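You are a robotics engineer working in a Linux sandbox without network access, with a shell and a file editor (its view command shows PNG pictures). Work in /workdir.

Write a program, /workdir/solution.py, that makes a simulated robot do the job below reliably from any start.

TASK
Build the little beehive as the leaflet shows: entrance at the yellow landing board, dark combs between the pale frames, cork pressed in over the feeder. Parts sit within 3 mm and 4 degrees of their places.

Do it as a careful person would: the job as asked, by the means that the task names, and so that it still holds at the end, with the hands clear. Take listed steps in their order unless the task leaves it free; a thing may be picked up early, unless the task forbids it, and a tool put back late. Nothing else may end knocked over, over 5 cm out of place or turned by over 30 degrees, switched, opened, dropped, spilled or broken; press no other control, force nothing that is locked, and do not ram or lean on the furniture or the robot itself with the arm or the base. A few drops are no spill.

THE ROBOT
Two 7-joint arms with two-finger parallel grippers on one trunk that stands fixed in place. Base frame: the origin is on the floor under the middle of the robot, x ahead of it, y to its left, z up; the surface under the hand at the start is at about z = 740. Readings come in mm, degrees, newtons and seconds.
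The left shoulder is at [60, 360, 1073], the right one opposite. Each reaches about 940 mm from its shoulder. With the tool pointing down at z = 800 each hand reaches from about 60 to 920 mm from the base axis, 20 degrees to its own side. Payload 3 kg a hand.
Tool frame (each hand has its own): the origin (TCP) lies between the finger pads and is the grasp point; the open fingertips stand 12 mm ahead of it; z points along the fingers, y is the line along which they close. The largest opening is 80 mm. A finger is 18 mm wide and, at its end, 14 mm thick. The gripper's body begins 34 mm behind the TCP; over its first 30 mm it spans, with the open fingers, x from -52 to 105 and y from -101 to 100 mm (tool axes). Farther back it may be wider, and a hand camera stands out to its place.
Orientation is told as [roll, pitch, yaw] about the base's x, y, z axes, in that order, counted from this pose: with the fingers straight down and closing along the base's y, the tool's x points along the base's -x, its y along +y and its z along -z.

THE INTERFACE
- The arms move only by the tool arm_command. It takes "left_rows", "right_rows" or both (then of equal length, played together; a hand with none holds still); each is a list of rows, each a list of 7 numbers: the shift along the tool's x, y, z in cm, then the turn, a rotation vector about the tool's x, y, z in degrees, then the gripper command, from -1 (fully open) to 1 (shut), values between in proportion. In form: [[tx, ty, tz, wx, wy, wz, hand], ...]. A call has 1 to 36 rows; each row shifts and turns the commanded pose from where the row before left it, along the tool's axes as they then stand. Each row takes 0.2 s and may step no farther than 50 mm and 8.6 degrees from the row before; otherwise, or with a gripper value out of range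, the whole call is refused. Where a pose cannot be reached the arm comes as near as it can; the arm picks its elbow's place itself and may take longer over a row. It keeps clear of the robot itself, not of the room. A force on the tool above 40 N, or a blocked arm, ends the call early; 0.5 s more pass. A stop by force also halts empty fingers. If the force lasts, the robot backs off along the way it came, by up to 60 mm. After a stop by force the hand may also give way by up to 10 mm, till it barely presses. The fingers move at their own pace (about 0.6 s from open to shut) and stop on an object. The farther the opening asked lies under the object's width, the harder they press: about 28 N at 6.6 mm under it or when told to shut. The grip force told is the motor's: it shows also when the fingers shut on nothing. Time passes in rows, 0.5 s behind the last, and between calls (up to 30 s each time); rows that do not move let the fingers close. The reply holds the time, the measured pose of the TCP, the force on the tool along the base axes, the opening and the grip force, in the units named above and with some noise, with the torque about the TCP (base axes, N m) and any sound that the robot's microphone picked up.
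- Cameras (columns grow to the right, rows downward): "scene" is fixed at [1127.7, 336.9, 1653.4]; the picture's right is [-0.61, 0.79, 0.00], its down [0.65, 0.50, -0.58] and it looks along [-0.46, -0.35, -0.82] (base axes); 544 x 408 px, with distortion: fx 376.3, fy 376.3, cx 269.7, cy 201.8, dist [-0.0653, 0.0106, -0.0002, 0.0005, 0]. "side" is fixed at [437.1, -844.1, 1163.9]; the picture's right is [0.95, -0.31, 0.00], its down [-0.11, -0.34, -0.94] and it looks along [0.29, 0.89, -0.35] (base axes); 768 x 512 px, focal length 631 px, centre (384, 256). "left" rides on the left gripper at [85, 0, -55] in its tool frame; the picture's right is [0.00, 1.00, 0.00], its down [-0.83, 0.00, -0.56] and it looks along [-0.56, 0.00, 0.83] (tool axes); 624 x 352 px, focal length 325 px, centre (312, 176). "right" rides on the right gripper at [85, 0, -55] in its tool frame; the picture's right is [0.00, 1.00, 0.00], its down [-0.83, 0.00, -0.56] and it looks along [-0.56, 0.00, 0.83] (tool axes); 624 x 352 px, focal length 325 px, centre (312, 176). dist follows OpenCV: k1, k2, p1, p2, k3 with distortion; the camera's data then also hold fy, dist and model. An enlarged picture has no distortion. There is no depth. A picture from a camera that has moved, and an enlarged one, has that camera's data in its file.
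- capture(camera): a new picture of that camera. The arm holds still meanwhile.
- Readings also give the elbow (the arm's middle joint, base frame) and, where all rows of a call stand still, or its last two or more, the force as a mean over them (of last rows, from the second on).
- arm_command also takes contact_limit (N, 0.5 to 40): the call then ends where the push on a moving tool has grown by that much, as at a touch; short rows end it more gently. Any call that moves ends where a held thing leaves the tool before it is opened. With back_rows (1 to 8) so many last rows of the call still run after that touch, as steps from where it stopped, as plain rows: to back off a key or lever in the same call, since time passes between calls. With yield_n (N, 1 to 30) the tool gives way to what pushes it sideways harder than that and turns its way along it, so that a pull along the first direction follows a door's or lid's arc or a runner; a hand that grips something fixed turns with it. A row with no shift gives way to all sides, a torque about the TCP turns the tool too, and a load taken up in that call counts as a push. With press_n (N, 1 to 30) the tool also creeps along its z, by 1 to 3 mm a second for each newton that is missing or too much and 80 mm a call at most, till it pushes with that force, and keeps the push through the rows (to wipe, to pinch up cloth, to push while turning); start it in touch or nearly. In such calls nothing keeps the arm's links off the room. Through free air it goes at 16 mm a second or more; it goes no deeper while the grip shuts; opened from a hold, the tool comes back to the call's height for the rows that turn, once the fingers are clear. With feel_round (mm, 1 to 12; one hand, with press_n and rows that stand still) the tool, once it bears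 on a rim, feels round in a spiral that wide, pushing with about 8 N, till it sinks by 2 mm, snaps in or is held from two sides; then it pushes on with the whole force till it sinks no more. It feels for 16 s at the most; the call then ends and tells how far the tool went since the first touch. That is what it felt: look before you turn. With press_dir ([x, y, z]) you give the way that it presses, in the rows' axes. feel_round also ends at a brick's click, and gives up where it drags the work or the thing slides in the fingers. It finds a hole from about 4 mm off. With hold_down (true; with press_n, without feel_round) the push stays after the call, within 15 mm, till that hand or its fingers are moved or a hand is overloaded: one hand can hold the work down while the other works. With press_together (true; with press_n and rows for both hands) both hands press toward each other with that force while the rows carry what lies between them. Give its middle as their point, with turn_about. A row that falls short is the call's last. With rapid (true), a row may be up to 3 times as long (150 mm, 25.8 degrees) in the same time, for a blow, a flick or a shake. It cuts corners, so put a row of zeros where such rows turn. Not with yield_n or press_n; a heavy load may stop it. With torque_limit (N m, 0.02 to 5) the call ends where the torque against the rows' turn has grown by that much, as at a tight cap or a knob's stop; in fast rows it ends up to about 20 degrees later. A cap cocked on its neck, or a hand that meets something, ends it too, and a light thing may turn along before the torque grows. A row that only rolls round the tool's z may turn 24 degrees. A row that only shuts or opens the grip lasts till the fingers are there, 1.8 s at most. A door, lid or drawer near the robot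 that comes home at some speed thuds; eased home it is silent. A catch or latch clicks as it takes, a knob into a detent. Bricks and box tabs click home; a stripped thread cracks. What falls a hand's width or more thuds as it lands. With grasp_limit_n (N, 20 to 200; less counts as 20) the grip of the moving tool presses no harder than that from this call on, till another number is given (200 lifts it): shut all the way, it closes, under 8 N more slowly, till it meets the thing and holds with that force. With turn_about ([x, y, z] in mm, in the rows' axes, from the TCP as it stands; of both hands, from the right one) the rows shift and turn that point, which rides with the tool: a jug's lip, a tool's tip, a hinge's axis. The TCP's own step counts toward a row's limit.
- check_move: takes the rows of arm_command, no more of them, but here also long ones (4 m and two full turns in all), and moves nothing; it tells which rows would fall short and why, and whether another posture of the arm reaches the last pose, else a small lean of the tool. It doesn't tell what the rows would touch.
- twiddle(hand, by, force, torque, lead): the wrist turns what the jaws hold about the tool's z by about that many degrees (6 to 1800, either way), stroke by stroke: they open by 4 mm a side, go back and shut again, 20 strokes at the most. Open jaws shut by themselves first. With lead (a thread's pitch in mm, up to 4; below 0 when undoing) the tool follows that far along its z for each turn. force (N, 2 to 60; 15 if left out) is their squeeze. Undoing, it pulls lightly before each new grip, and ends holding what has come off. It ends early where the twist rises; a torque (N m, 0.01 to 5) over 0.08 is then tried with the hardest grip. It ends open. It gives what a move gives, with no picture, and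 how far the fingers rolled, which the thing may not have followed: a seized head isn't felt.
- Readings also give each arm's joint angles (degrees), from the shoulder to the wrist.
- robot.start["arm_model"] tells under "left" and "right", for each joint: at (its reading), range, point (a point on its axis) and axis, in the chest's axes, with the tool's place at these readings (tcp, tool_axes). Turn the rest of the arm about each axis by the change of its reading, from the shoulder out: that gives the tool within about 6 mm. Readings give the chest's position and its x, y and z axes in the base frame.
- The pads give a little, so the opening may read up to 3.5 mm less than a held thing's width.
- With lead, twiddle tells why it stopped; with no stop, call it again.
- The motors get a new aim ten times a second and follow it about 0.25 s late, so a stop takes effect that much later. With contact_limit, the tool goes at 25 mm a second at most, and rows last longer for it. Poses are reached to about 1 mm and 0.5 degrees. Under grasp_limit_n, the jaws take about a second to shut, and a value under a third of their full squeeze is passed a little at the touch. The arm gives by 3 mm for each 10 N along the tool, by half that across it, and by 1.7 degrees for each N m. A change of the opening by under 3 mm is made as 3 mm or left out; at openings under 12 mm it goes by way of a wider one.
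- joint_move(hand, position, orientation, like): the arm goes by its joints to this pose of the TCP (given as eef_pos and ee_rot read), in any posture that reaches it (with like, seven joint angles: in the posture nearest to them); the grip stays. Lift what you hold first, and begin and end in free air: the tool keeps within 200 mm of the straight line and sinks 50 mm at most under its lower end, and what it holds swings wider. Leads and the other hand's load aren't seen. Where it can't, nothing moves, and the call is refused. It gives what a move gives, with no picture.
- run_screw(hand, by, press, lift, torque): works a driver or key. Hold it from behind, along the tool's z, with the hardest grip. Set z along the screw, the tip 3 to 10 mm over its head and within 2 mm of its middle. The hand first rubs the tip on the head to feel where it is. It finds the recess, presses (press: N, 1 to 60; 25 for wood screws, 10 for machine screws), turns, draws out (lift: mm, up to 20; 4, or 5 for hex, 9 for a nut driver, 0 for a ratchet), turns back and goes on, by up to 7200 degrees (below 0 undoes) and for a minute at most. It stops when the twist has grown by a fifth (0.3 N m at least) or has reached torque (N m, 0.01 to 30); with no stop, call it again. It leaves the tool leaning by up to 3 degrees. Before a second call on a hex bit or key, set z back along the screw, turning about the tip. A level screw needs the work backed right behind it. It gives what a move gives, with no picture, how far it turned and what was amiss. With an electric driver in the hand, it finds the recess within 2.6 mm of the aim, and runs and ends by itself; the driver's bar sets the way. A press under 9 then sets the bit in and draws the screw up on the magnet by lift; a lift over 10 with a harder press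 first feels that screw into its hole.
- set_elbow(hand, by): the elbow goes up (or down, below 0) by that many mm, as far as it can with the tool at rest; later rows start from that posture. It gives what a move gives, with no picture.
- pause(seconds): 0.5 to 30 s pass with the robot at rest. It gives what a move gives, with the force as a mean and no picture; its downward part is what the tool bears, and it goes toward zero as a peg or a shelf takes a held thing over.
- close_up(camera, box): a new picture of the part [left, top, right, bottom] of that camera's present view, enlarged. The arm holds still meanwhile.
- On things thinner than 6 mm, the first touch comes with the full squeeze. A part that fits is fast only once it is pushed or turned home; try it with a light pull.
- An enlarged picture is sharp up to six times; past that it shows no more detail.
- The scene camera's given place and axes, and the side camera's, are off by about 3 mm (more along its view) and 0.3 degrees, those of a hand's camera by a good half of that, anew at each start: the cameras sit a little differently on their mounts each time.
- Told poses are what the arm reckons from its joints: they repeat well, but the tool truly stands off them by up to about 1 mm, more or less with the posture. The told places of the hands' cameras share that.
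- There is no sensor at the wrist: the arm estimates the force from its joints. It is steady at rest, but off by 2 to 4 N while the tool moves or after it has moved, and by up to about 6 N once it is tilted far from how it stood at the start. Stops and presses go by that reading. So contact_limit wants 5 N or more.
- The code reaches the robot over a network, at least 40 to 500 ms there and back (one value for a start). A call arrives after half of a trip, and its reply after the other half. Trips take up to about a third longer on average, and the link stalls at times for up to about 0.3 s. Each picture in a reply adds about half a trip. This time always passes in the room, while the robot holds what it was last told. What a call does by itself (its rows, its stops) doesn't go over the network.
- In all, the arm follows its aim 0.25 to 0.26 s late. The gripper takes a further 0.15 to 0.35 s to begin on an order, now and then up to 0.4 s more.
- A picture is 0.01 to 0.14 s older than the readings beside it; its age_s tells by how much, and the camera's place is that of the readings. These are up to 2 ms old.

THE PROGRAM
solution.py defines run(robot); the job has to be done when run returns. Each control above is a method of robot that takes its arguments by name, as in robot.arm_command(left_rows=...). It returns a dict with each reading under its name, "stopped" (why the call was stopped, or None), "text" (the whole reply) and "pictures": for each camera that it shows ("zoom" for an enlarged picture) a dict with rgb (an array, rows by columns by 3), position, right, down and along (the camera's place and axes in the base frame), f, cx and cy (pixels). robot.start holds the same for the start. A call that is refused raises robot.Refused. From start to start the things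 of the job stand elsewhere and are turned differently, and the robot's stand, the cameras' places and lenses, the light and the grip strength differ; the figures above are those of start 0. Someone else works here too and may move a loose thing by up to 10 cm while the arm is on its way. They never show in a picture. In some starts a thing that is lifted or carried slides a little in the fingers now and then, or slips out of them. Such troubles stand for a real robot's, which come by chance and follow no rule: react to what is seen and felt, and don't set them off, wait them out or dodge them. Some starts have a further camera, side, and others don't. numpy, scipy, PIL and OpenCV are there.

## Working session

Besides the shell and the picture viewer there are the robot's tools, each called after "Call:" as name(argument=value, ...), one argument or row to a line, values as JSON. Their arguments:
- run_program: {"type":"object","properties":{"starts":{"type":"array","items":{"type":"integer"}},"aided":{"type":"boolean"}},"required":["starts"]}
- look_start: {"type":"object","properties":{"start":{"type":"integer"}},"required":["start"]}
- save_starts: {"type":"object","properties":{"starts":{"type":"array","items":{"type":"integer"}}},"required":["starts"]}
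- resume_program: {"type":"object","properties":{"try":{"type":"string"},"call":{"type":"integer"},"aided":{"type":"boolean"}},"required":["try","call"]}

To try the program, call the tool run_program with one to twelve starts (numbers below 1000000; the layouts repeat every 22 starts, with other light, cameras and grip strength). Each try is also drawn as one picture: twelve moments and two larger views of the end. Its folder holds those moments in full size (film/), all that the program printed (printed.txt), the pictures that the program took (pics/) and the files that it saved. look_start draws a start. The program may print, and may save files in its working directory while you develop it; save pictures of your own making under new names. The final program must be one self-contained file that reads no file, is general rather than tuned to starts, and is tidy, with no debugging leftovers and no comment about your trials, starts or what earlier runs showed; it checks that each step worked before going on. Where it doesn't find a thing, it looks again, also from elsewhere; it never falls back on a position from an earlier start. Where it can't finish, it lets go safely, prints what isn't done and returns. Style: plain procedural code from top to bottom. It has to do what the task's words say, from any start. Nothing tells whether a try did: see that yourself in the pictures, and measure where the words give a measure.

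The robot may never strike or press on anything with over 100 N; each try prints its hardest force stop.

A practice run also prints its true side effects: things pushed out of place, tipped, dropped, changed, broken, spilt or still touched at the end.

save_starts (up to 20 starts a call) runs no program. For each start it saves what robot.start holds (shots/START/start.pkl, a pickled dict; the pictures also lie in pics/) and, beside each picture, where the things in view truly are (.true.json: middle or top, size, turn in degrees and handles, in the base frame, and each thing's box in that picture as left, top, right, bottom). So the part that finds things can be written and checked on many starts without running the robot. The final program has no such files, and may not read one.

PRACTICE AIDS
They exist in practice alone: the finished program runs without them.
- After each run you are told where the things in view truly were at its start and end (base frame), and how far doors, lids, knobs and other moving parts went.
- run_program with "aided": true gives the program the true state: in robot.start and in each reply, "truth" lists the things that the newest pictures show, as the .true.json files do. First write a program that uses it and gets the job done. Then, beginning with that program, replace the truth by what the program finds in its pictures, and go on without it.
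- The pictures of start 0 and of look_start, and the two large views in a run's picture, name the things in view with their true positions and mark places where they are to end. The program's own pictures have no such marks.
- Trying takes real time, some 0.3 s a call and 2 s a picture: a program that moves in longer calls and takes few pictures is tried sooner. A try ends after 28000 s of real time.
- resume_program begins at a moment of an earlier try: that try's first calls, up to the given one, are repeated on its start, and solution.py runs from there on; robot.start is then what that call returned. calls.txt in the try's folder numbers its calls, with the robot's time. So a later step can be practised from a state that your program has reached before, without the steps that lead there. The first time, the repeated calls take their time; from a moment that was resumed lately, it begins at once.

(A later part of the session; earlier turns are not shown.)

View /workdir/v/m.png

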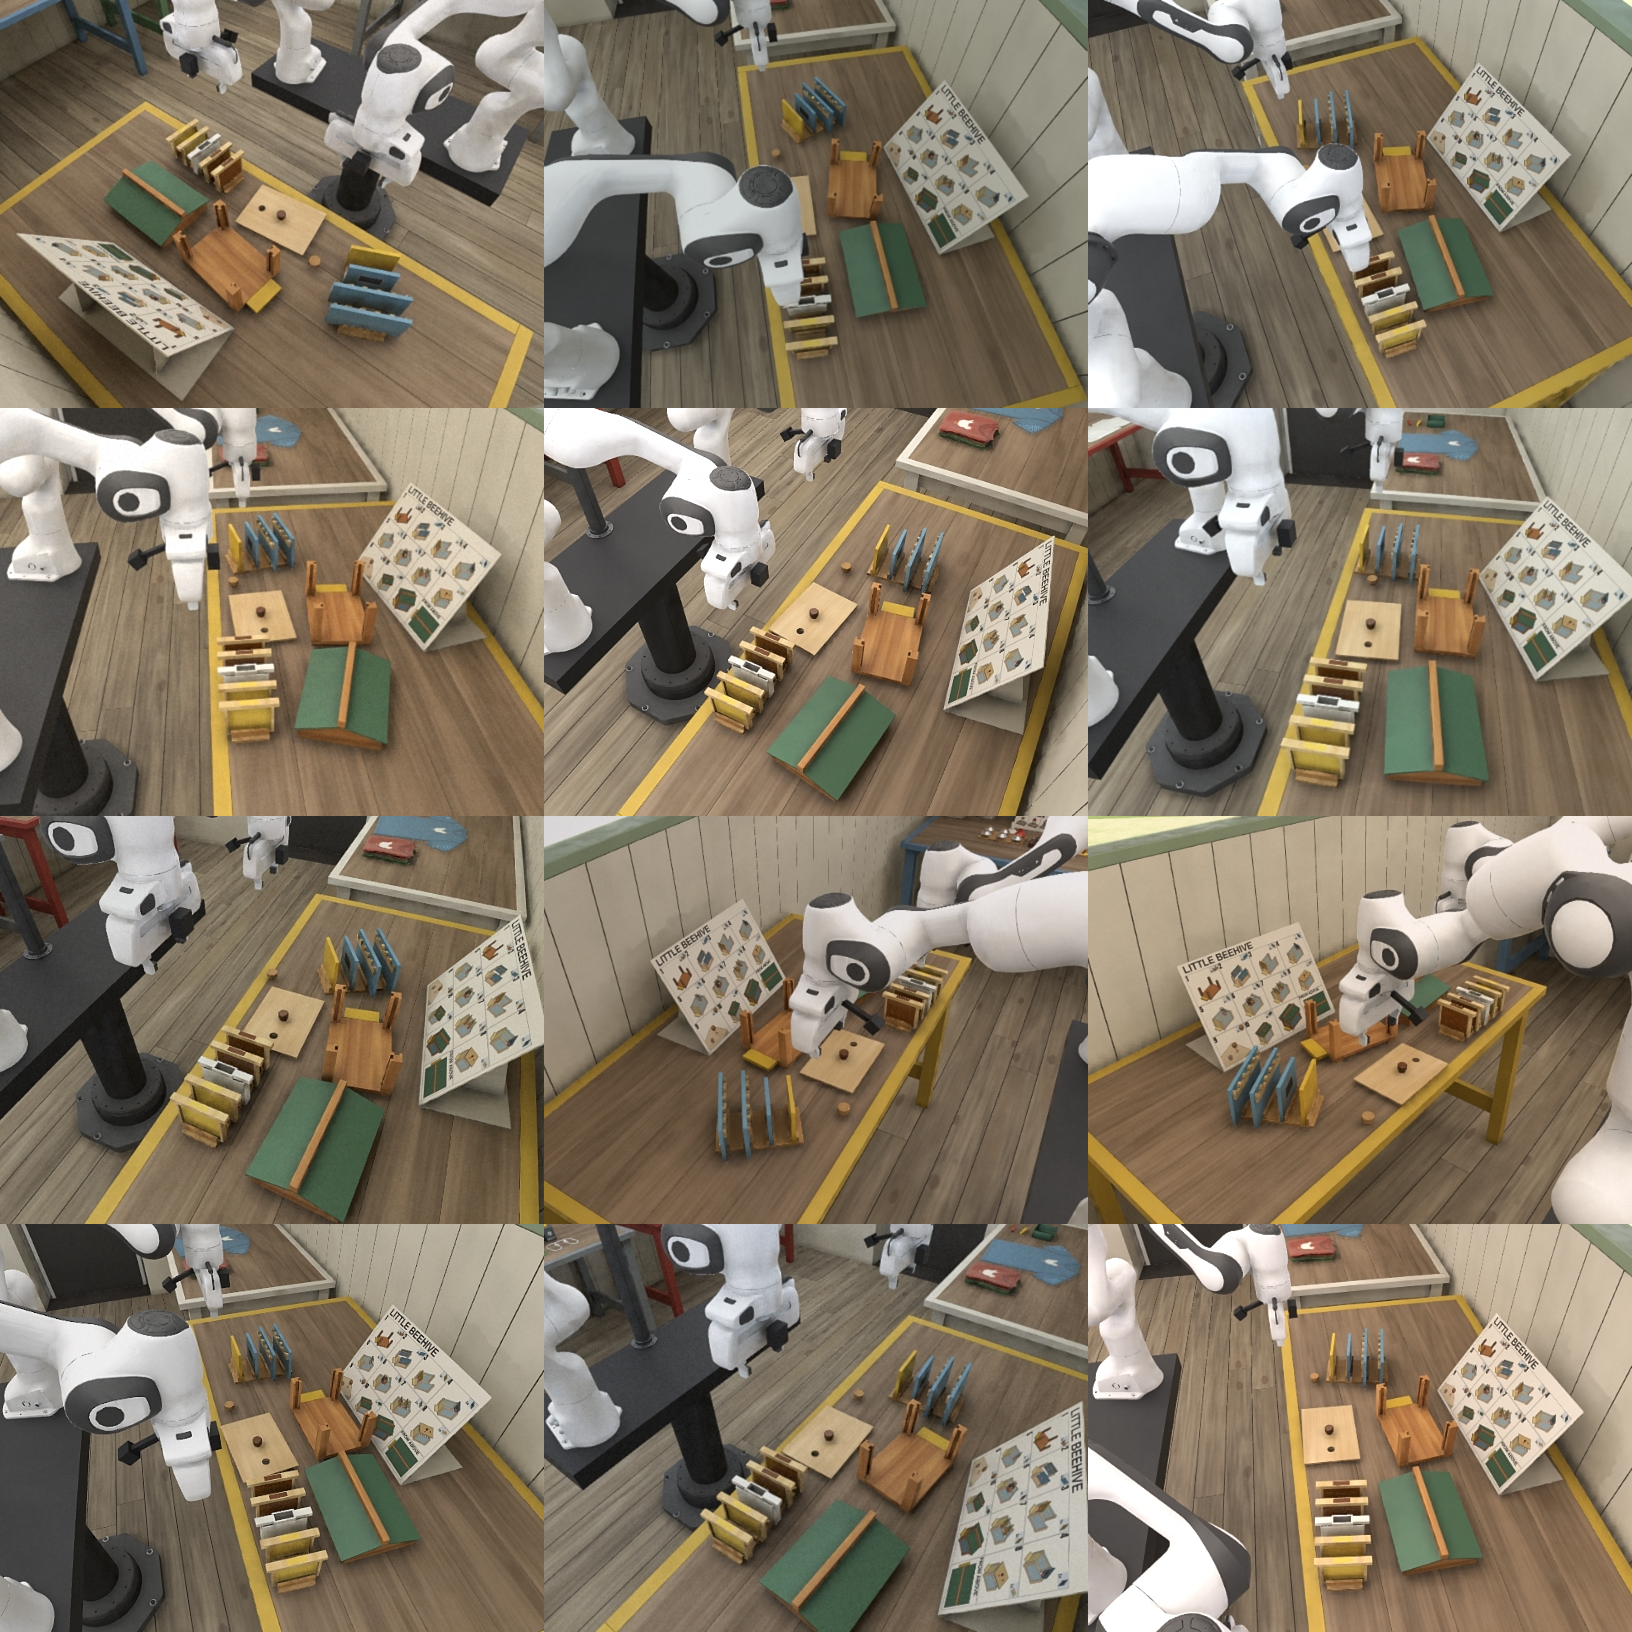

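View /workdir/v/side.png

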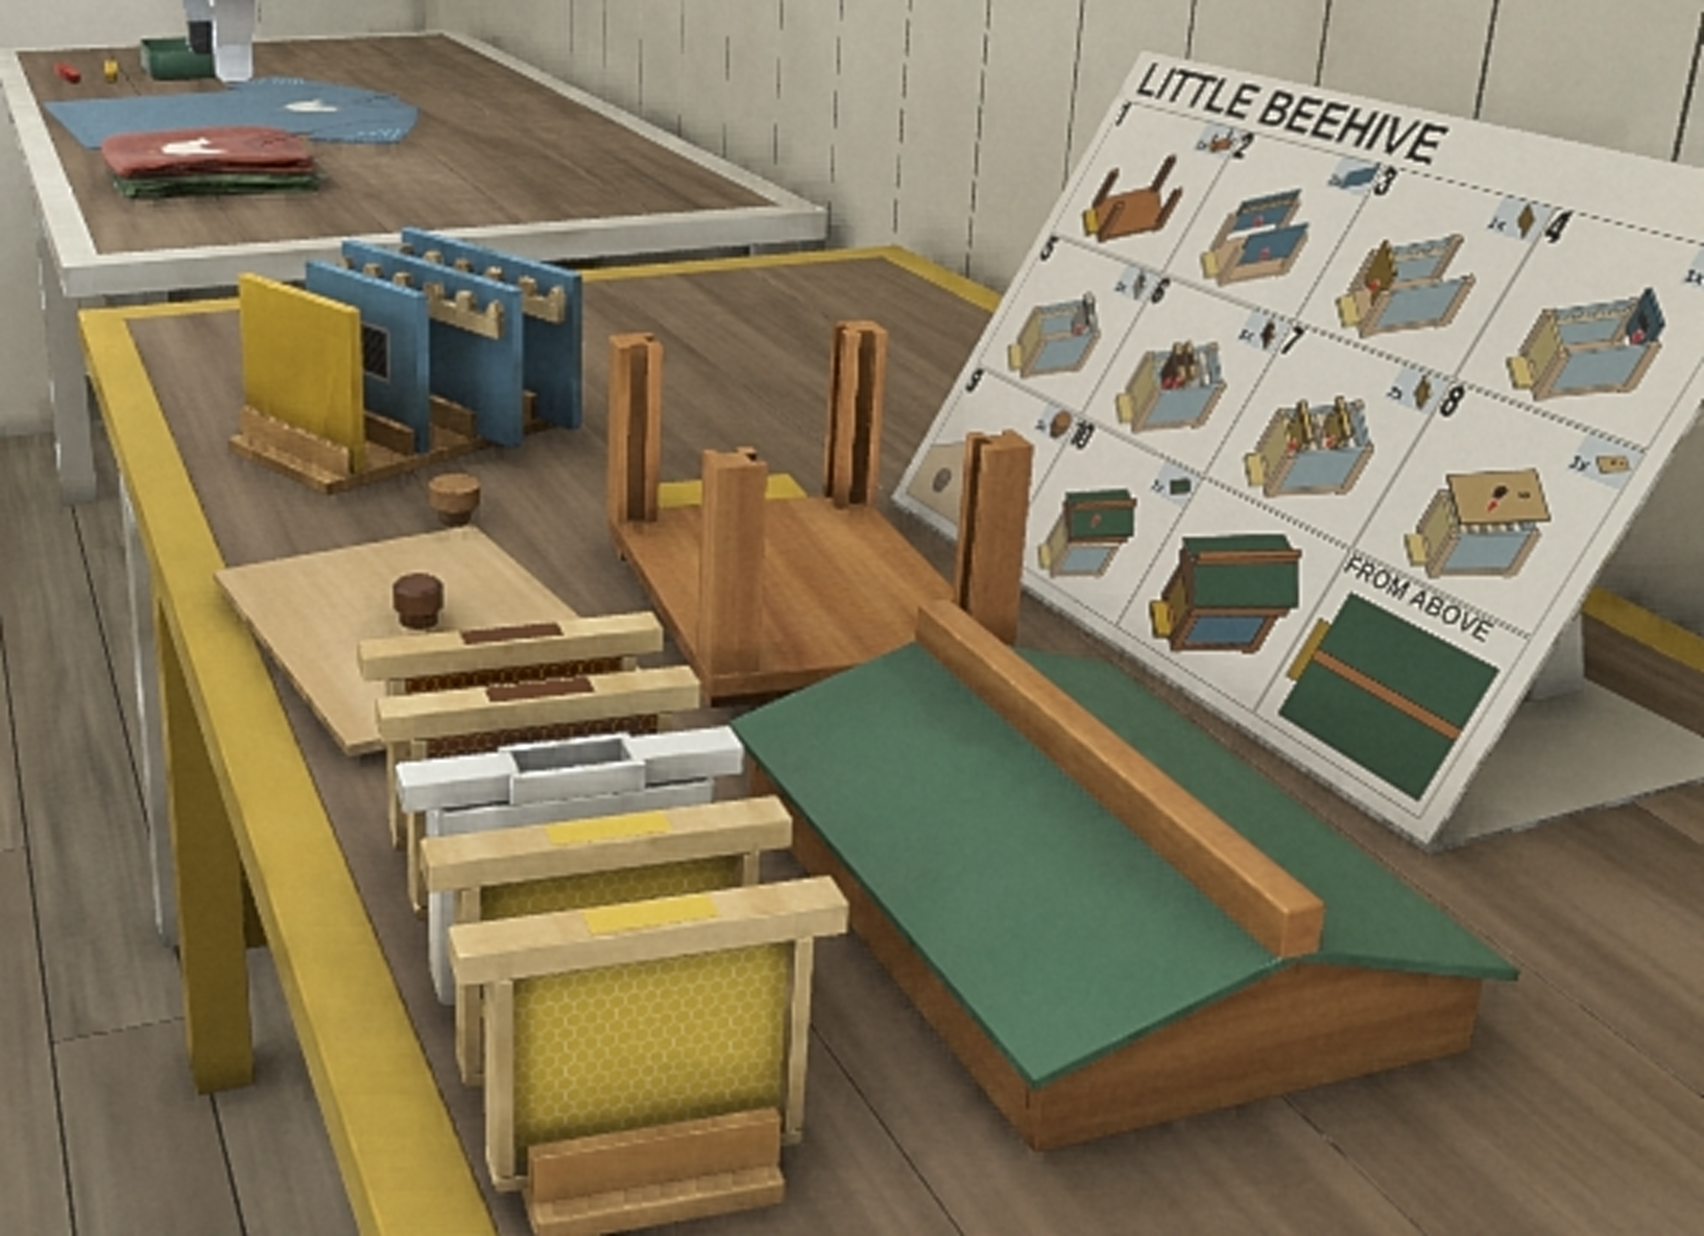

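```bash
cd /workdir; cat > lib0.py <<'E'
import numpy as np, pickle
from scipy.spatial.transform import Rotation as Rot
R0=np.diag([-1.,1,-1])
def rot(roll=0,pitch=0,yaw=0): return Rot.from_euler('xyz',[roll,pitch,yaw],degrees=True).as_matrix()@R0
S={}
def pose(h):
    r=S['last']; return np.array(r[h+'_eef_pos'],float), rot(*r[h+'_ee_rot'])
def note(r):
    S['last']=r; return r
def rows_to(p0,Ra,p1,Rb,g,step=45,ang=8):
    rv=Rot.from_matrix(Ra.T@Rb).as_rotvec(degrees=True)
    n=int(max(1,np.ceil(np.linalg.norm(p1-p0)/step),np.ceil(np.linalg.norm(rv)/ang)))
    rows=[];R=Ra
    for i in range(n):
        rows.append([*(R.T@(p1-p0)/n/10),*(rv/n),g]); R=R@Rot.from_rotvec(rv/n,degrees=True).as_matrix()
    return [[float(v) for v in r] for r in rows]
def move(robot,h,p,R,g=-1,step=45,**kw):
    p0,Ra=pose(h)
    rows=rows_to(p0,Ra,np.array(p,float),R,g,step)
    for i in range(0,len(rows),36):
        r=note(robot.arm_command(**{h+'_rows':rows[i:i+36]},**kw))
        if r['stopped']: break
    q,Rq=pose(h)
    print(h,'move',np.round(p,1),'err',np.round(q-p,1),np.round(Rot.from_matrix(Rq@R.T).as_rotvec(degrees=True),2),'F',r[h+'_contact_force'],'w',r[h+'_gripper_width'],r['stopped'],'t',r['time'],list(r['pictures']))
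    return r
def proj(c,P):
    d=np.asarray(P,float)-c['position']
    z=d@c['along']
    return np.stack([c['cx']+c['f']*(d@c['right'])/z,c['cy']+c['f']*(d@c['down'])/z],-1)
E
cat lib0.py > solution.py; cat >> solution.py <<'E'
def run(robot):
    note(robot.start)
    r=move(robot,'right',[600,-400,1100],rot())
    print(r['text'])
    r=move(robot,'left',[780,0,1020],rot(0,-20,0))
    r=robot.capture(camera='left'); print(r['text'])
    for box in ([156,0,468,176],[156,176,468,352],[200,60,356,148]):
        r=robot.close_up(camera='left',box=box); print(r['text'],r['pictures']['zoom']['rgb'].shape)
E
```

```text
(no output)
```

Call:
run_program(
  starts=[0],
  aided=true,
)

```text
start 0: the program ran to its end; ended at 5 s after 6 calls; force stops 0; side effects: none; picture: runs/004_start0/film.png
truly, at the start (base frame, mm): hive floor middle [846.0, 10.0, 802.0], turned -96.0 degrees; long wall middle [729.0, 327.0, 802.0], turned 115.0 degrees; long wall middle [777.0, 349.0, 802.0], turned 115.0 degrees; entrance wall middle [638.0, 285.0, 802.0], turned -65.0 degrees; vent wall middle [685.0, 307.0, 802.0], turned -65.0 degrees; foundation frame middle [616.0, -391.0, 794.0], turned -5.0 degrees; comb frame middle [628.0, -241.0, 794.0], turned -5.0 degrees; comb frame middle [632.0, -191.0, 794.0], turned -5.0 degrees; foundation frame middle [620.0, -341.0, 794.0], turned -5.0 degrees; frame feeder middle [624.0, -291.0, 794.0], turned -5.0 degrees; inner cover middle [644.0, 11.0, 757.0], turned -82.0 degrees; hive roof middle [828.0, -302.0, 780.0], turned -90.0 degrees; cork middle [705.0, 164.0, 752.0], turned -85.0 degrees; slotted stand middle [709.0, 318.0, 754.0], turned -65.0 degrees; slotted stand middle [624.0, -291.0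, 754.0], turned -5.0 degrees
truly, at the end (base frame, mm): hive floor middle [846.0, 10.0, 802.0], turned -96.0 degrees; long wall middle [729.0, 327.0, 802.0], turned 115.0 degrees; long wall middle [777.0, 349.0, 802.0], turned 115.0 degrees; entrance wall middle [638.0, 285.0, 802.0], turned -65.0 degrees; vent wall middle [685.0, 307.0, 802.0], turned -65.0 degrees; foundation frame middle [616.0, -391.0, 794.0], turned -5.0 degrees; comb frame middle [628.0, -241.0, 794.0], turned -5.0 degrees; comb frame middle [632.0, -191.0, 794.0], turned -5.0 degrees; foundation frame middle [620.0, -341.0, 794.0], turned -5.0 degrees; frame feeder middle [624.0, -291.0, 794.0], turned -5.0 degrees; inner cover middle [644.0, 11.0, 757.0], turned -82.0 degrees; hive roof middle [828.0, -302.0, 780.0], turned -90.0 degrees; cork middle [705.0, 164.0, 752.0], turned -85.0 degrees; leaflet middle [1073.0, -95.0, 873.0], turned -86.0 degrees; slotted stand middle [624.0, -291.0, 754.0], turned -5.0 degrees; slotted stand middle [709.0, 318.0, 754.0], turned -65.0 degrees
right move [ 600 -400 1100] err [0.7 1.  0. ] [0. 0. 0.] F [0.0, -2.2, 0.9] w 80.1 None t 2.2 []
time: 2.2
left_eef_pos: [583.7, 182.2, 1022.9]
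left_ee_rot: [0.0, 0.0, 0.0]
left_contact_force: [-0.7, -1.2, 0.4]
left_wrist_torque: [0.04, -0.05, -0.06]
left_gripper_width: 80.1
left_grip_force: 0.1
left_joint angles: [14.0, 3.8, 4.8, 121.2, -0.4, 55.0, 19.0]
left_elbow: [157.9, 328.1, 1382.9]
right_eef_pos: [600.7, -399.0, 1100.0]
right_ee_rot: [0.0, 0.0, 0.0]
right_contact_force: [0.0, -2.2, 0.9]
right_wrist_torque: [0.35, 0.23, -0.12]
right_gripper_width: 80.1
right_grip_force: 0.1
right_joint angles: [-0.4, -2.2, -3.6, 116.8, -0.2, 65.4, -4.0]
right_elbow: [130.0, -366.0, 1392.0]
right joints allow a turn about the tool's z of: [120.0, -200.0]
chest position: [0.1, -0.1, 1072.8]
chest axes: [[1.0, 0.0, 0.0], [0.0, 1.0, 0.0001], [0.0, -0.0001, 1.0]]
left move [ 780    0 1020] err [-0.7 -0.9  0.7] [-0.   0.3  0.1] F [-2.0, 0.0, 1.0] w 80.1 None t 4.0 []
taken
2.00 times; it has an f, cx and cy of its own (352, 624, 3)
2.00 times; it has an f, cx and cy of its own (352, 624, 3)
4.00 times; it has an f, cx and cy of its own (352, 624, 3)
```

```bash
cd /workdir; ls -R runs/004_start0; cat runs/004_start0/calls.txt; cat runs/004_start0/pics/*zoom.json
```

```text
runs/004_start0:
calls.txt
film
film.png
pics
printed.txt
solution.py

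runs/004_start0/film:
00_0s.png
01_0s.png
02_0s.png
03_0s.png
04_0s.png
05_0s.png
06_5s.png
07_5s.png
08_5s.png
09_5s.png
10_5s.png
11_5s.png

runs/004_start0/pics:
000_left.json
000_left.png
000_right.json
000_right.png
000_scene.json
000_scene.png
000_side.json
000_side.png
003_left.json
003_left.png
004_zoom.json
004_zoom.png
005_zoom.json
005_zoom.png
006_zoom.json
006_zoom.png
1 2.2 s arm_command
2 4.0 s arm_command
3 4.1 s capture
4 4.2 s close_up
5 4.4 s close_up
6 4.6 s close_up
{"position": [680.3, -0.9, 1042.6], "right": [-0.0026, 1.0, -0.0008], "down": [0.5852, 0.0022, 0.8108], "along": [0.8108, 0.0016, -0.5853], "f": 650.5, "cx": 312.0, "cy": 352.0, "age_s": 0.093}{"position": [680.3, -0.6, 1042.6], "right": [-0.0028, 1.0, -0.0011], "down": [0.585, 0.0025, 0.811], "along": [0.811, 0.0016, -0.5851], "f": 650.5, "cx": 312.0, "cy": 0.0, "age_s": 0.084}{"position": [680.4, -0.5, 1042.6], "right": [-0.003, 1.0, -0.0012], "down": [0.5848, 0.0027, 0.8111], "along": [0.8111, 0.0017, -0.5849], "f": 1301.0, "cx": 448.0, "cy": 464.0, "age_s": 0.098}
```

View /workdir/runs/004_start0/film.png

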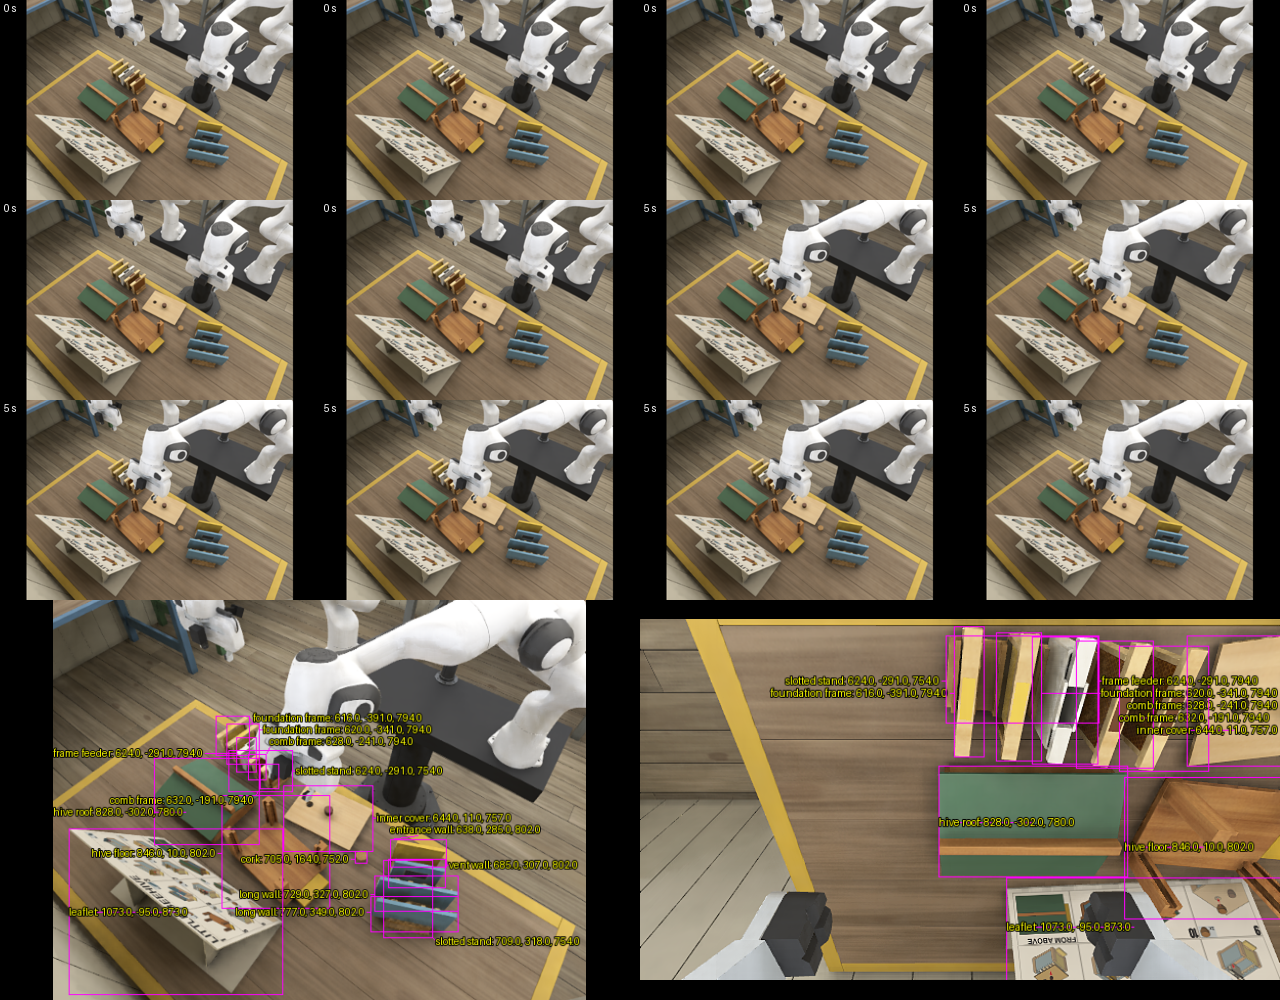

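```bash
cd /workdir; cat >> lib0.py <<'E'
CAM=np.array([85.,0,-55]); CAL=np.array([-0.5637,0,0.8261])
def aim(target,dist,yaw,tilt):
    """tool pose whose camera looks at target; tilt = angle of view from the vertical"""
    R=rot(0,34.3-tilt,yaw)
    return np.array(target,float)-R@(CAL*dist+CAM),R
def snap(robot,h,name,boxes=()):
    robot.pause(seconds=0.7)
    r=robot.capture(camera=h); out=[r['pictures'][h]]
    for b in boxes: out.append(robot.close_up(camera=h,box=b)['pictures']['zoom'])
    pickle.dump(out,open(name+'.pkl','wb'))
    return out
Q4=[[0,0,312,176],[312,0,624,176],[0,176,312,352],[312,176,624,352]]
C4=[[104,0,312,117],[312,0,520,117],[104,117,312,234],[312,117,520,234]]
E
cat lib0.py > solution.py; cat >> solution.py <<'E'
def run(robot):
    note(robot.start)
    r=move(robot,'left',[550,400,1100],rot())
    p,R=aim([1073,-95,900],400,0,55)
    r=move(robot,'right',p,R)
    B=[[x,y,x+104,y+59] for y in range(30,240,52) for x in (156,260,364)]
    snap(robot,'right','leaf',B)
    for i,(tg,d,yaw,tilt) in enumerate([([846,10,830],300,0,10),([846,10,830],300,60,35),([846,10,830],300,-20,40),([624,-291,800],280,0,10),([624,-291,800],300,80,40),([624,-291,800],300,-10,45),([644,11,750],260,0,10),([644,11,750],260,0,45),([828,-302,780],330,0,10),([828,-302,780],330,70,55)]):
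        p,R=aim(tg,d,yaw,tilt)
        q,_=pose('right')
        move(robot,'right',[*q[:2],max(q[2],1050)],pose('right')[1])
        move(robot,'right',[*p[:2],max(p[2],1050)],R)
        move(robot,'right',p,R)
        snap(robot,'right',f'r{i}',C4)
    move(robot,'right',[550,-400,1100],rot())
    for i,(tg,d,yaw,tilt) in enumerate([([709,318,820],280,25,5),([709,318,820],280,25,45),([709,318,820],300,-65,40),([705,164,750],220,0,45)]):
        p,R=aim(tg,d,yaw,tilt)
        q,_=pose('left')
        move(robot,'left',[*q[:2],max(q[2],1050)],pose('left')[1])
        move(robot,'left',[*p[:2],max(p[2],1050)],R)
        move(robot,'left',p,R)
        snap(robot,'left',f'l{i}',C4)
E
python3 - <<'E'
from lib0 import *
for a in [([1073,-95,900],400,0,55),([846,10,830],300,0,10),([846,10,830],300,60,35),([846,10,830],300,-20,40),([624,-291,800],280,0,10),([624,-291,800],300,80,40),([624,-291,800],300,-10,45),([644,11,750],260,0,10),([644,11,750],260,0,45),([828,-302,780],330,0,10),([828,-302,780],330,70,55),([709,318,820],280,25,5),([709,318,820],280,25,45),([709,318,820],300,-65,40),([705,164,750],220,0,45)]: print(aim(*a)[0].round())
E
```

```text
[ 844.  -95. 1108.]
[ 849.   10. 1040.]
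[ 803.  -65. 1022.]
[ 749.   45. 1014.]
[ 630. -291.  991.]
[ 606. -392.  984.]
[ 507. -270.  974.]
[654.  11. 921.]
[554.  11. 896.]
[ 825. -302. 1020.]
[ 769. -463.  948.]
[ 730.  328. 1009.]
[614. 274. 980.]
[ 666.  411. 1004.]
[643. 164. 867.]
```

Call:
run_program(
  starts=[0],
  aided=true,
)

```text
start 0: the program ran to its end; ended at 108 s after 146 calls; force stops 0; side effects: none; picture: runs/005_start0/film.png
truly, at the start (base frame, mm): hive floor middle [846.0, 10.0, 802.0], turned -96.0 degrees; long wall middle [729.0, 327.0, 802.0], turned 115.0 degrees; long wall middle [777.0, 349.0, 802.0], turned 115.0 degrees; entrance wall middle [638.0, 285.0, 802.0], turned -65.0 degrees; vent wall middle [685.0, 307.0, 802.0], turned -65.0 degrees; foundation frame middle [616.0, -391.0, 794.0], turned -5.0 degrees; comb frame middle [628.0, -241.0, 794.0], turned -5.0 degrees; comb frame middle [632.0, -191.0, 794.0], turned -5.0 degrees; foundation frame middle [620.0, -341.0, 794.0], turned -5.0 degrees; frame feeder middle [624.0, -291.0, 794.0], turned -5.0 degrees; inner cover middle [644.0, 11.0, 757.0], turned -82.0 degrees; hive roof middle [828.0, -302.0, 780.0], turned -90.0 degrees; cork middle [705.0, 164.0, 752.0], turned -85.0 degrees; slotted stand middle [709.0, 318.0, 754.0], turned -65.0 degrees; slotted stand middle [624.0, -291.0, 754.0], turned -5.0 degrees
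truly, at the end (base frame, mm): hive floor middle [846.0, 10.0, 802.0], turned -96.0 degrees; long wall middle [729.0, 327.0, 802.0], turned 115.0 degrees; long wall middle [777.0, 349.0, 802.0], turned 115.0 degrees; entrance wall middle [638.0, 285.0, 802.0], turned -65.0 degrees; vent wall middle [685.0, 307.0, 802.0], turned -65.0 degrees; foundation frame middle [616.0, -391.0, 794.0], turned -5.0 degrees; comb frame middle [628.0, -241.0, 794.0], turned -5.0 degrees; comb frame middle [632.0, -191.0, 794.0], turned -5.0 degrees; foundation frame middle [620.0, -341.0, 794.0], turned -5.0 degrees; frame feeder middle [624.0, -291.0, 794.0], turned -5.0 degrees; inner cover middle [644.0, 11.0, 757.0], turned -82.0 degrees; hive roof middle [828.0, -302.0, 780.0], turned -90.0 degrees; cork middle [705.0, 164.0, 752.0], turned -85.0 degrees; slotted stand middle [709.0, 318.0, 754.0], turned -65.0 degrees; slotted stand middle [624.0, -291.0, 754.0], turned -5.0 degrees
.2 []
right move [ 652.4   10.9 1050. ] err [0.  0.4 0.4] [ 0.09 -0.2   0.06] F [-2.1, -1.9, 1.4] w 80.1 None t 58.8 []
right move [ 553.8   11.  1050. ] err [-0.7 -0.7 -0.2] [-0.1  -0.2  -0.22] F [0.0, -0.7, 0.4] w 80.1 None t 60.9 []
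right move [553.8  11.  895.6] err [-0.7  1.5  0.3] [-0.1  -0.    0.28] F [-0.7, -0.4, 1.1] w 80.1 None t 62.3 []
right move [ 553.1   12.5 1050. ] err [ 1.3 -2.1  0.9] [-0.   0.1 -0. ] F [-0.5, -0.4, -1.0] w 80.1 None t 65.9 []
right move [ 825.5 -302.  1050. ] err [-60.3  67.9  -2.2] [ 0.38 -7.5  -0.04] F [-0.7, -0.6, -0.4] w 80.1 None t 68.5 []
right move [ 825.5 -302.  1019.9] err [-60.7  67.   26.8] [ 0.  -7.2  0. ] F [-1.5, 0.1, 0.1] w 80.1 None t 69.3 []
right move [ 764.8 -235.  1050. ] err [-1.3 -0.8 -0.2] [0. 0. 0.] F [-0.9, -1.4, 1.4] w 80.1 None t 72.5 []
right move [ 769.4 -463.1 1050. ] err [1.9 0.5 0. ] [-0.13 -0.05 -0.04] F [-1.1, 0.6, -0.2] w 80.1 None t 75.3 []
right move [ 769.4 -463.1  947.9] err [-0.4  0.1  0.5] [ 0.19 -0.37 -0.01] F [-0.7, -0.1, 0.7] w 80.1 None t 76.5 []
right move [ 550 -400 1100] err [1.2 0.  0.9] [-0.2  0.  -0.1] F [0.1, -1.9, -0.7] w 80.1 None t 81.4 []
left move [ 550.1  399.4 1099.8] err [-0.3  0.1  0.1] [0. 0. 0.] F [-0.2, -0.3, 0.2] w 80.1 None t 82.2 []
left move [ 729.6  327.6 1050. ] err [ 0.5  0.7 -1.2] [ 0.01 -0.22 -0.15] F [-0.3, -1.4, 0.4] w 80.1 None t 84.1 []
left move [ 729.6  327.6 1009.4] err [-0.3 -0.4  1.6] [ 0.03  0.35 -0.1 ] F [-0.3, -0.8, -0.3] w 80.1 None t 85.1 []
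left move [ 729.3  327.2 1050. ] err [ 0.4 -0.2 -0.9] [ 0.12 -0.05 -0.05] F [-0.1, -2.4, -1.2] w 80.1 None t 88.1 []
left move [ 614.5  273.9 1050. ] err [-0.5 -0.5  0.6] [-0.14 -0.17  0.36] F [-1.9, -1.4, 0.5] w 80.1 None t 90.0 []
left move [614.5 273.9 979.7] err [ 0.1  0.4 -0. ] [-0.17  0.14 -0.12] F [-2.2, 0.7, 0.7] w 80.1 None t 91.0 []
left move [ 614.6  274.3 1050. ] err [ 0.1  0.2 -0.1] [0. 0. 0.] F [-0.8, 0.3, -0.1] w 80.1 None t 94.3 []
left move [ 665.5  411.2 1050. ] err [-0.5 -0.9  0.4] [-0.04  0.09 -0.31] F [-1.6, -1.1, 0.9] w 80.1 None t 97.3 []
left move [ 665.5  411.2 1003.5] err [0.3 0.2 0.8] [ 0.31 -0.18  0.53] F [-1.8, -0.6, 1.3] w 80.1 None t 98.3 []
left move [ 665.8  411.4 1050. ] err [-0.6  0.8 -1.2] [0. 0. 0.] F [-2.6, -0.5, -0.8] w 80.1 None t 101.5 []
left move [ 643.1  164.  1050. ] err [-0.4 -0.7  1. ] [0.  0.2 0. ] F [-2.0, 0.2, -0.2] w 80.1 None t 104.0 []
left move [643.1 164.  867.3] err [ 0.5 -0.4 -0.2] [-0.1  -0.3  -0.32] F [-0.8, 0.0, 0.7] w 80.1 None t 105.6 []
```

```bash
cd /workdir; head -30 runs/005_start0/printed.txt; ls runs/005_start0; cat > leaf.py <<'E'
import pickle,numpy as np,cv2
L=pickle.load(open('runs/005_start0/leaf.pkl','rb'))
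c=L[0];s=5
M=cv2.resize(c['rgb'],None,fx=s,fy=s,interpolation=cv2.INTER_CUBIC)
for z in L[1:]:
    k=c['f']*s/z['f']
    A=np.array([[k,0,c['cx']*s-k*z['cx']],[0,k,c['cy']*s-k*z['cy']]])
    w=cv2.warpAffine(z['rgb'],A,M.shape[1::-1],flags=cv2.INTER_AREA); m=cv2.warpAffine(np.ones(z['rgb'].shape[:2],np.uint8),A,M.shape[1::-1],flags=cv2.INTER_NEAREST)
    m=cv2.erode(m,np.ones((5,5)))
    M[m>0]=w[m>0]
cv2.imwrite('v/leaf.png',M[::-1,::-1,::-1][300:1700,700:2400])
E
python3 leaf.py
```

```text
left move [ 550  400 1100] err [-0.2  0.2  0.2] [-0.1 -0.1 -0.1] F [-1.7, -1.5, 0.1] w 80.1 None t 1.8 []
right move [ 844.2  -95.  1108. ] err [ 0.2 -0.1  0.3] [-0.19  0.   -0.07] F [-1.7, -0.7, 0.8] w 80.1 None t 4.4 []
right move [ 844.4  -95.1 1108.3] err [0. 0. 0.] [0. 0. 0.] F [-1.6, -0.6, 0.8] w 80.1 None t 10.2 []
right move [ 848.7   10.  1050. ] err [ -4.6 -95.8  52.8] [-2.00e-01 -4.13e+01  1.00e-02] F [-0.9, 0.1, 2.2] w 80.1 None t 11.2 []
right move [ 848.7   10.  1040.4] err [ -4.7 -95.7  62.5] [-3.10e-01 -4.13e+01  2.00e-02] F [-1.0, -0.1, 1.9] w 80.1 None t 12.0 []
right move [ 844.   -85.7 1102.9] err [0. 0. 0.] [0. 0. 0.] F [-1.0, 0.0, 1.8] w 80.1 None t 15.1 []
right move [ 802.8  -64.9 1050. ] err [ 18.9 -10.4  26.1] [  4.46  -7.71 -29.84] F [0.4, 0.7, 0.4] w 80.1 None t 16.7 []
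right move [ 802.8  -64.9 1021.8] err [ 4.6 -5.  20.3] [  1.74  -3.08 -11.06] F [-0.5, -1.1, -0.3] w 80.1 None t 17.9 []
right move [ 807.4  -69.9 1050. ] err [-0.6 -1.  -0.5] [ 0.15 -0.13 -0.2 ] F [-1.1, -0.8, -0.5] w 80.1 None t 21.5 []
right move [ 749.4   45.2 1050. ] err [ 2.8 -6.9 -0.7] [-0.06  0.13  3.69] F [0.1, -1.1, 1.0] w 80.1 None t 24.1 []
right move [ 749.4   45.2 1013.5] err [-0.3  0.   0.2] [0.07 0.19 0.3 ] F [-0.7, -0.6, 0.9] w 80.1 None t 25.7 []
right move [ 749.1   45.2 1050. ] err [-0.9 -0.7  0. ] [ 0.06 -0.13  0.01] F [-0.5, -0.5, 0.0] w 80.1 None t 29.0 []
right move [ 630.2 -291.  1050. ] err [0.3 1.6 0.9] [ 0.18 -0.2  -0.08] F [-0.2, 0.2, 1.4] w 80.1 None t 31.6 []
right move [ 630.2 -291.   990.7] err [ 0.  -1.2 -0.2] [-0.09  0.   -0.16] F [-1.8, -1.6, 2.3] w 80.1 None t 32.6 []
right move [ 630.2 -292.2 1050. ] err [ 0.2  0.3 -0.2] [-0.  -0.2 -0. ] F [-1.2, -0.7, 0.0] w 80.1 None t 35.7 []
right move [ 606.1 -392.3 1050. ] err [ 0.8 -0.   0.4] [-0.18  0.13  0.61] F [-0.2, -0.3, 0.6] w 80.1 None t 38.6 []
right move [ 606.1 -392.3  983.5] err [-0.8 -0.1 -0.6] [-0.18  0.13 -0.09] F [0.4, -0.4, 0.1] w 80.1 None t 39.6 []
right move [ 605.3 -392.4 1050. ] err [ 0.6 -0.3  0.9] [0. 0. 0.] F [-0.5, -1.5, 0.4] w 80.1 None t 42.9 []
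right move [ 507.3 -270.4 1050. ] err [ 0.7  0.3 -0.4] [ 0.19 -0.03 -0.46] F [1.3, -0.9, 0.9] w 80.1 None t 45.9 []
right move [ 507.3 -270.4  973.9] err [-0.   0.2  0.8] [0.  0.  0.2] F [1.0, -0.5, 0.5] w 80.1 None t 47.7 []
right move [ 507.3 -270.2 1050. ] err [-0.3 -0.2  0. ] [0. 0. 0.] F [0.0, -0.9, -2.4] w 80.1 None t 50.9 []
right move [ 653.6   11.  1050. ] err [ 0.6 -0.4  1.1] [ 0.09 -0.3   0.06] F [-0.1, -1.8, 0.4] w 80.1 None t 53.6 []
right move [653.6  11.  921. ] err [-1.2 -0.1 -1.8] [-0.18  0.4  -0.12] F [-0.6, -1.9, 0.1] w 80.1 None t 55.2 []
right move [ 652.4   10.9 1050. ] err [0.  0.4 0.4] [ 0.09 -0.2   0.06] F [-2.1, -1.9, 1.4] w 80.1 None t 58.8 []
right move [ 553.8   11.  1050. ] err [-0.7 -0.7 -0.2] [-0.1  -0.2  -0.22] F [0.0, -0.7, 0.4] w 80.1 None t 60.9 []
right move [553.8  11.  895.6] err [-0.7  1.5  0.3] [-0.1  -0.    0.28] F [-0.7, -0.4, 1.1] w 80.1 None t 62.3 []
right move [ 553.1   12.5 1050. ] err [ 1.3 -2.1  0.9] [-0.   0.1 -0. ] F [-0.5, -0.4, -1.0] w 80.1 None t 65.9 []
right move [ 825.5 -302.  1050. ] err [-60.3  67.9  -2.2] [ 0.38 -7.5  -0.04] F [-0.7, -0.6, -0.4] w 80.1 None t 68.5 []
right move [ 825.5 -302.  1019.9] err [-60.7  67.   26.8] [ 0.  -7.2  0. ] F [-1.5, 0.1, 0.1] w 80.1 None t 69.3 []
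right move [ 764.8 -235.  1050. ] err [-1.3 -0.8 -0.2] [0. 0. 0.] F [-0.9, -1.4, 1.4] w 80.1 None t 72.5 []
calls.txt
film
film.png
l0.pkl
l1.pkl
l2.pkl
l3.pkl
leaf.pkl
pics
printed.txt
r0.pkl
r1.pkl
r2.pkl
r3.pkl
r4.pkl
r5.pkl
r6.pkl
r7.pkl
r8.pkl
r9.pkl
solution.py
```

View /workdir/v/leaf.png

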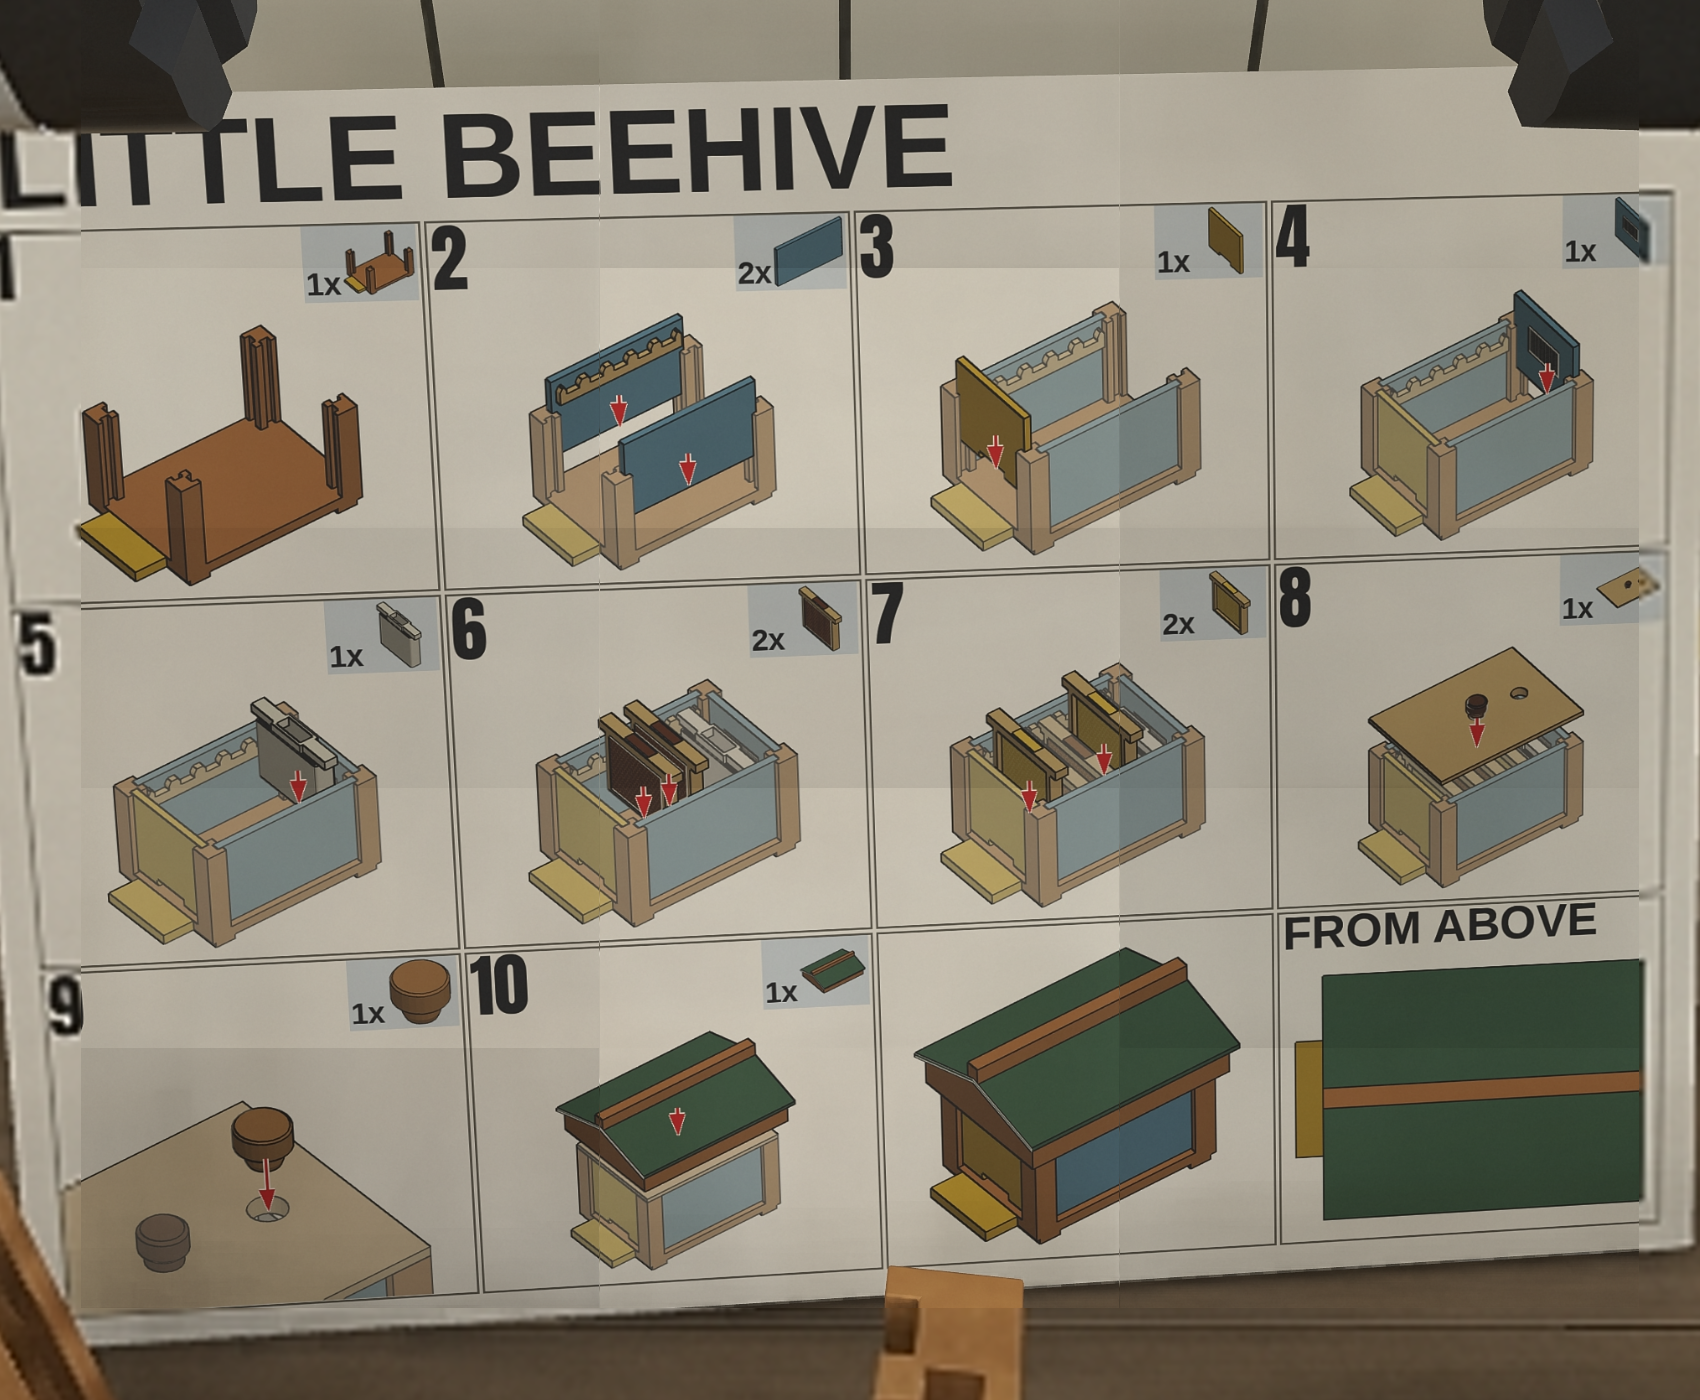

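```bash
cd /workdir; cat > mos.py <<'E'
import pickle,numpy as np,cv2,sys
def mosaic(L,s=3):
    c=L[0]
    M=cv2.resize(c['rgb'],None,fx=s,fy=s,interpolation=cv2.INTER_CUBIC)
    for z in L[1:]:
        k=c['f']*s/z['f']
        A=np.array([[k,0,c['cx']*s-k*z['cx']],[0,k,c['cy']*s-k*z['cy']]])
        w=cv2.warpAffine(z['rgb'],A,M.shape[1::-1],flags=cv2.INTER_LINEAR); m=cv2.warpAffine(np.ones(z['rgb'].shape[:2],np.uint8),A,M.shape[1::-1],flags=cv2.INTER_NEAREST)
        M[m>0]=w[m>0]
    d=dict(c); d.update(rgb=M,f=c['f']*s,cx=c['cx']*s,cy=c['cy']*s)
    return d
if __name__=='__main__':
    for n in sys.argv[2:]:
        L=pickle.load(open(f'{sys.argv[1]}/{n}.pkl','rb'))
        M=mosaic(L)['rgb']
        cv2.imwrite(f'v/{n}.png',M[::-1,::-1,::-1][250:,300:-300])
E
python3 mos.py runs/005_start0 r0 r1 r2 r3 r4 r5 r6 r7 r8 r9 l0 l1 l2 l3
```

```text
(no output)
```

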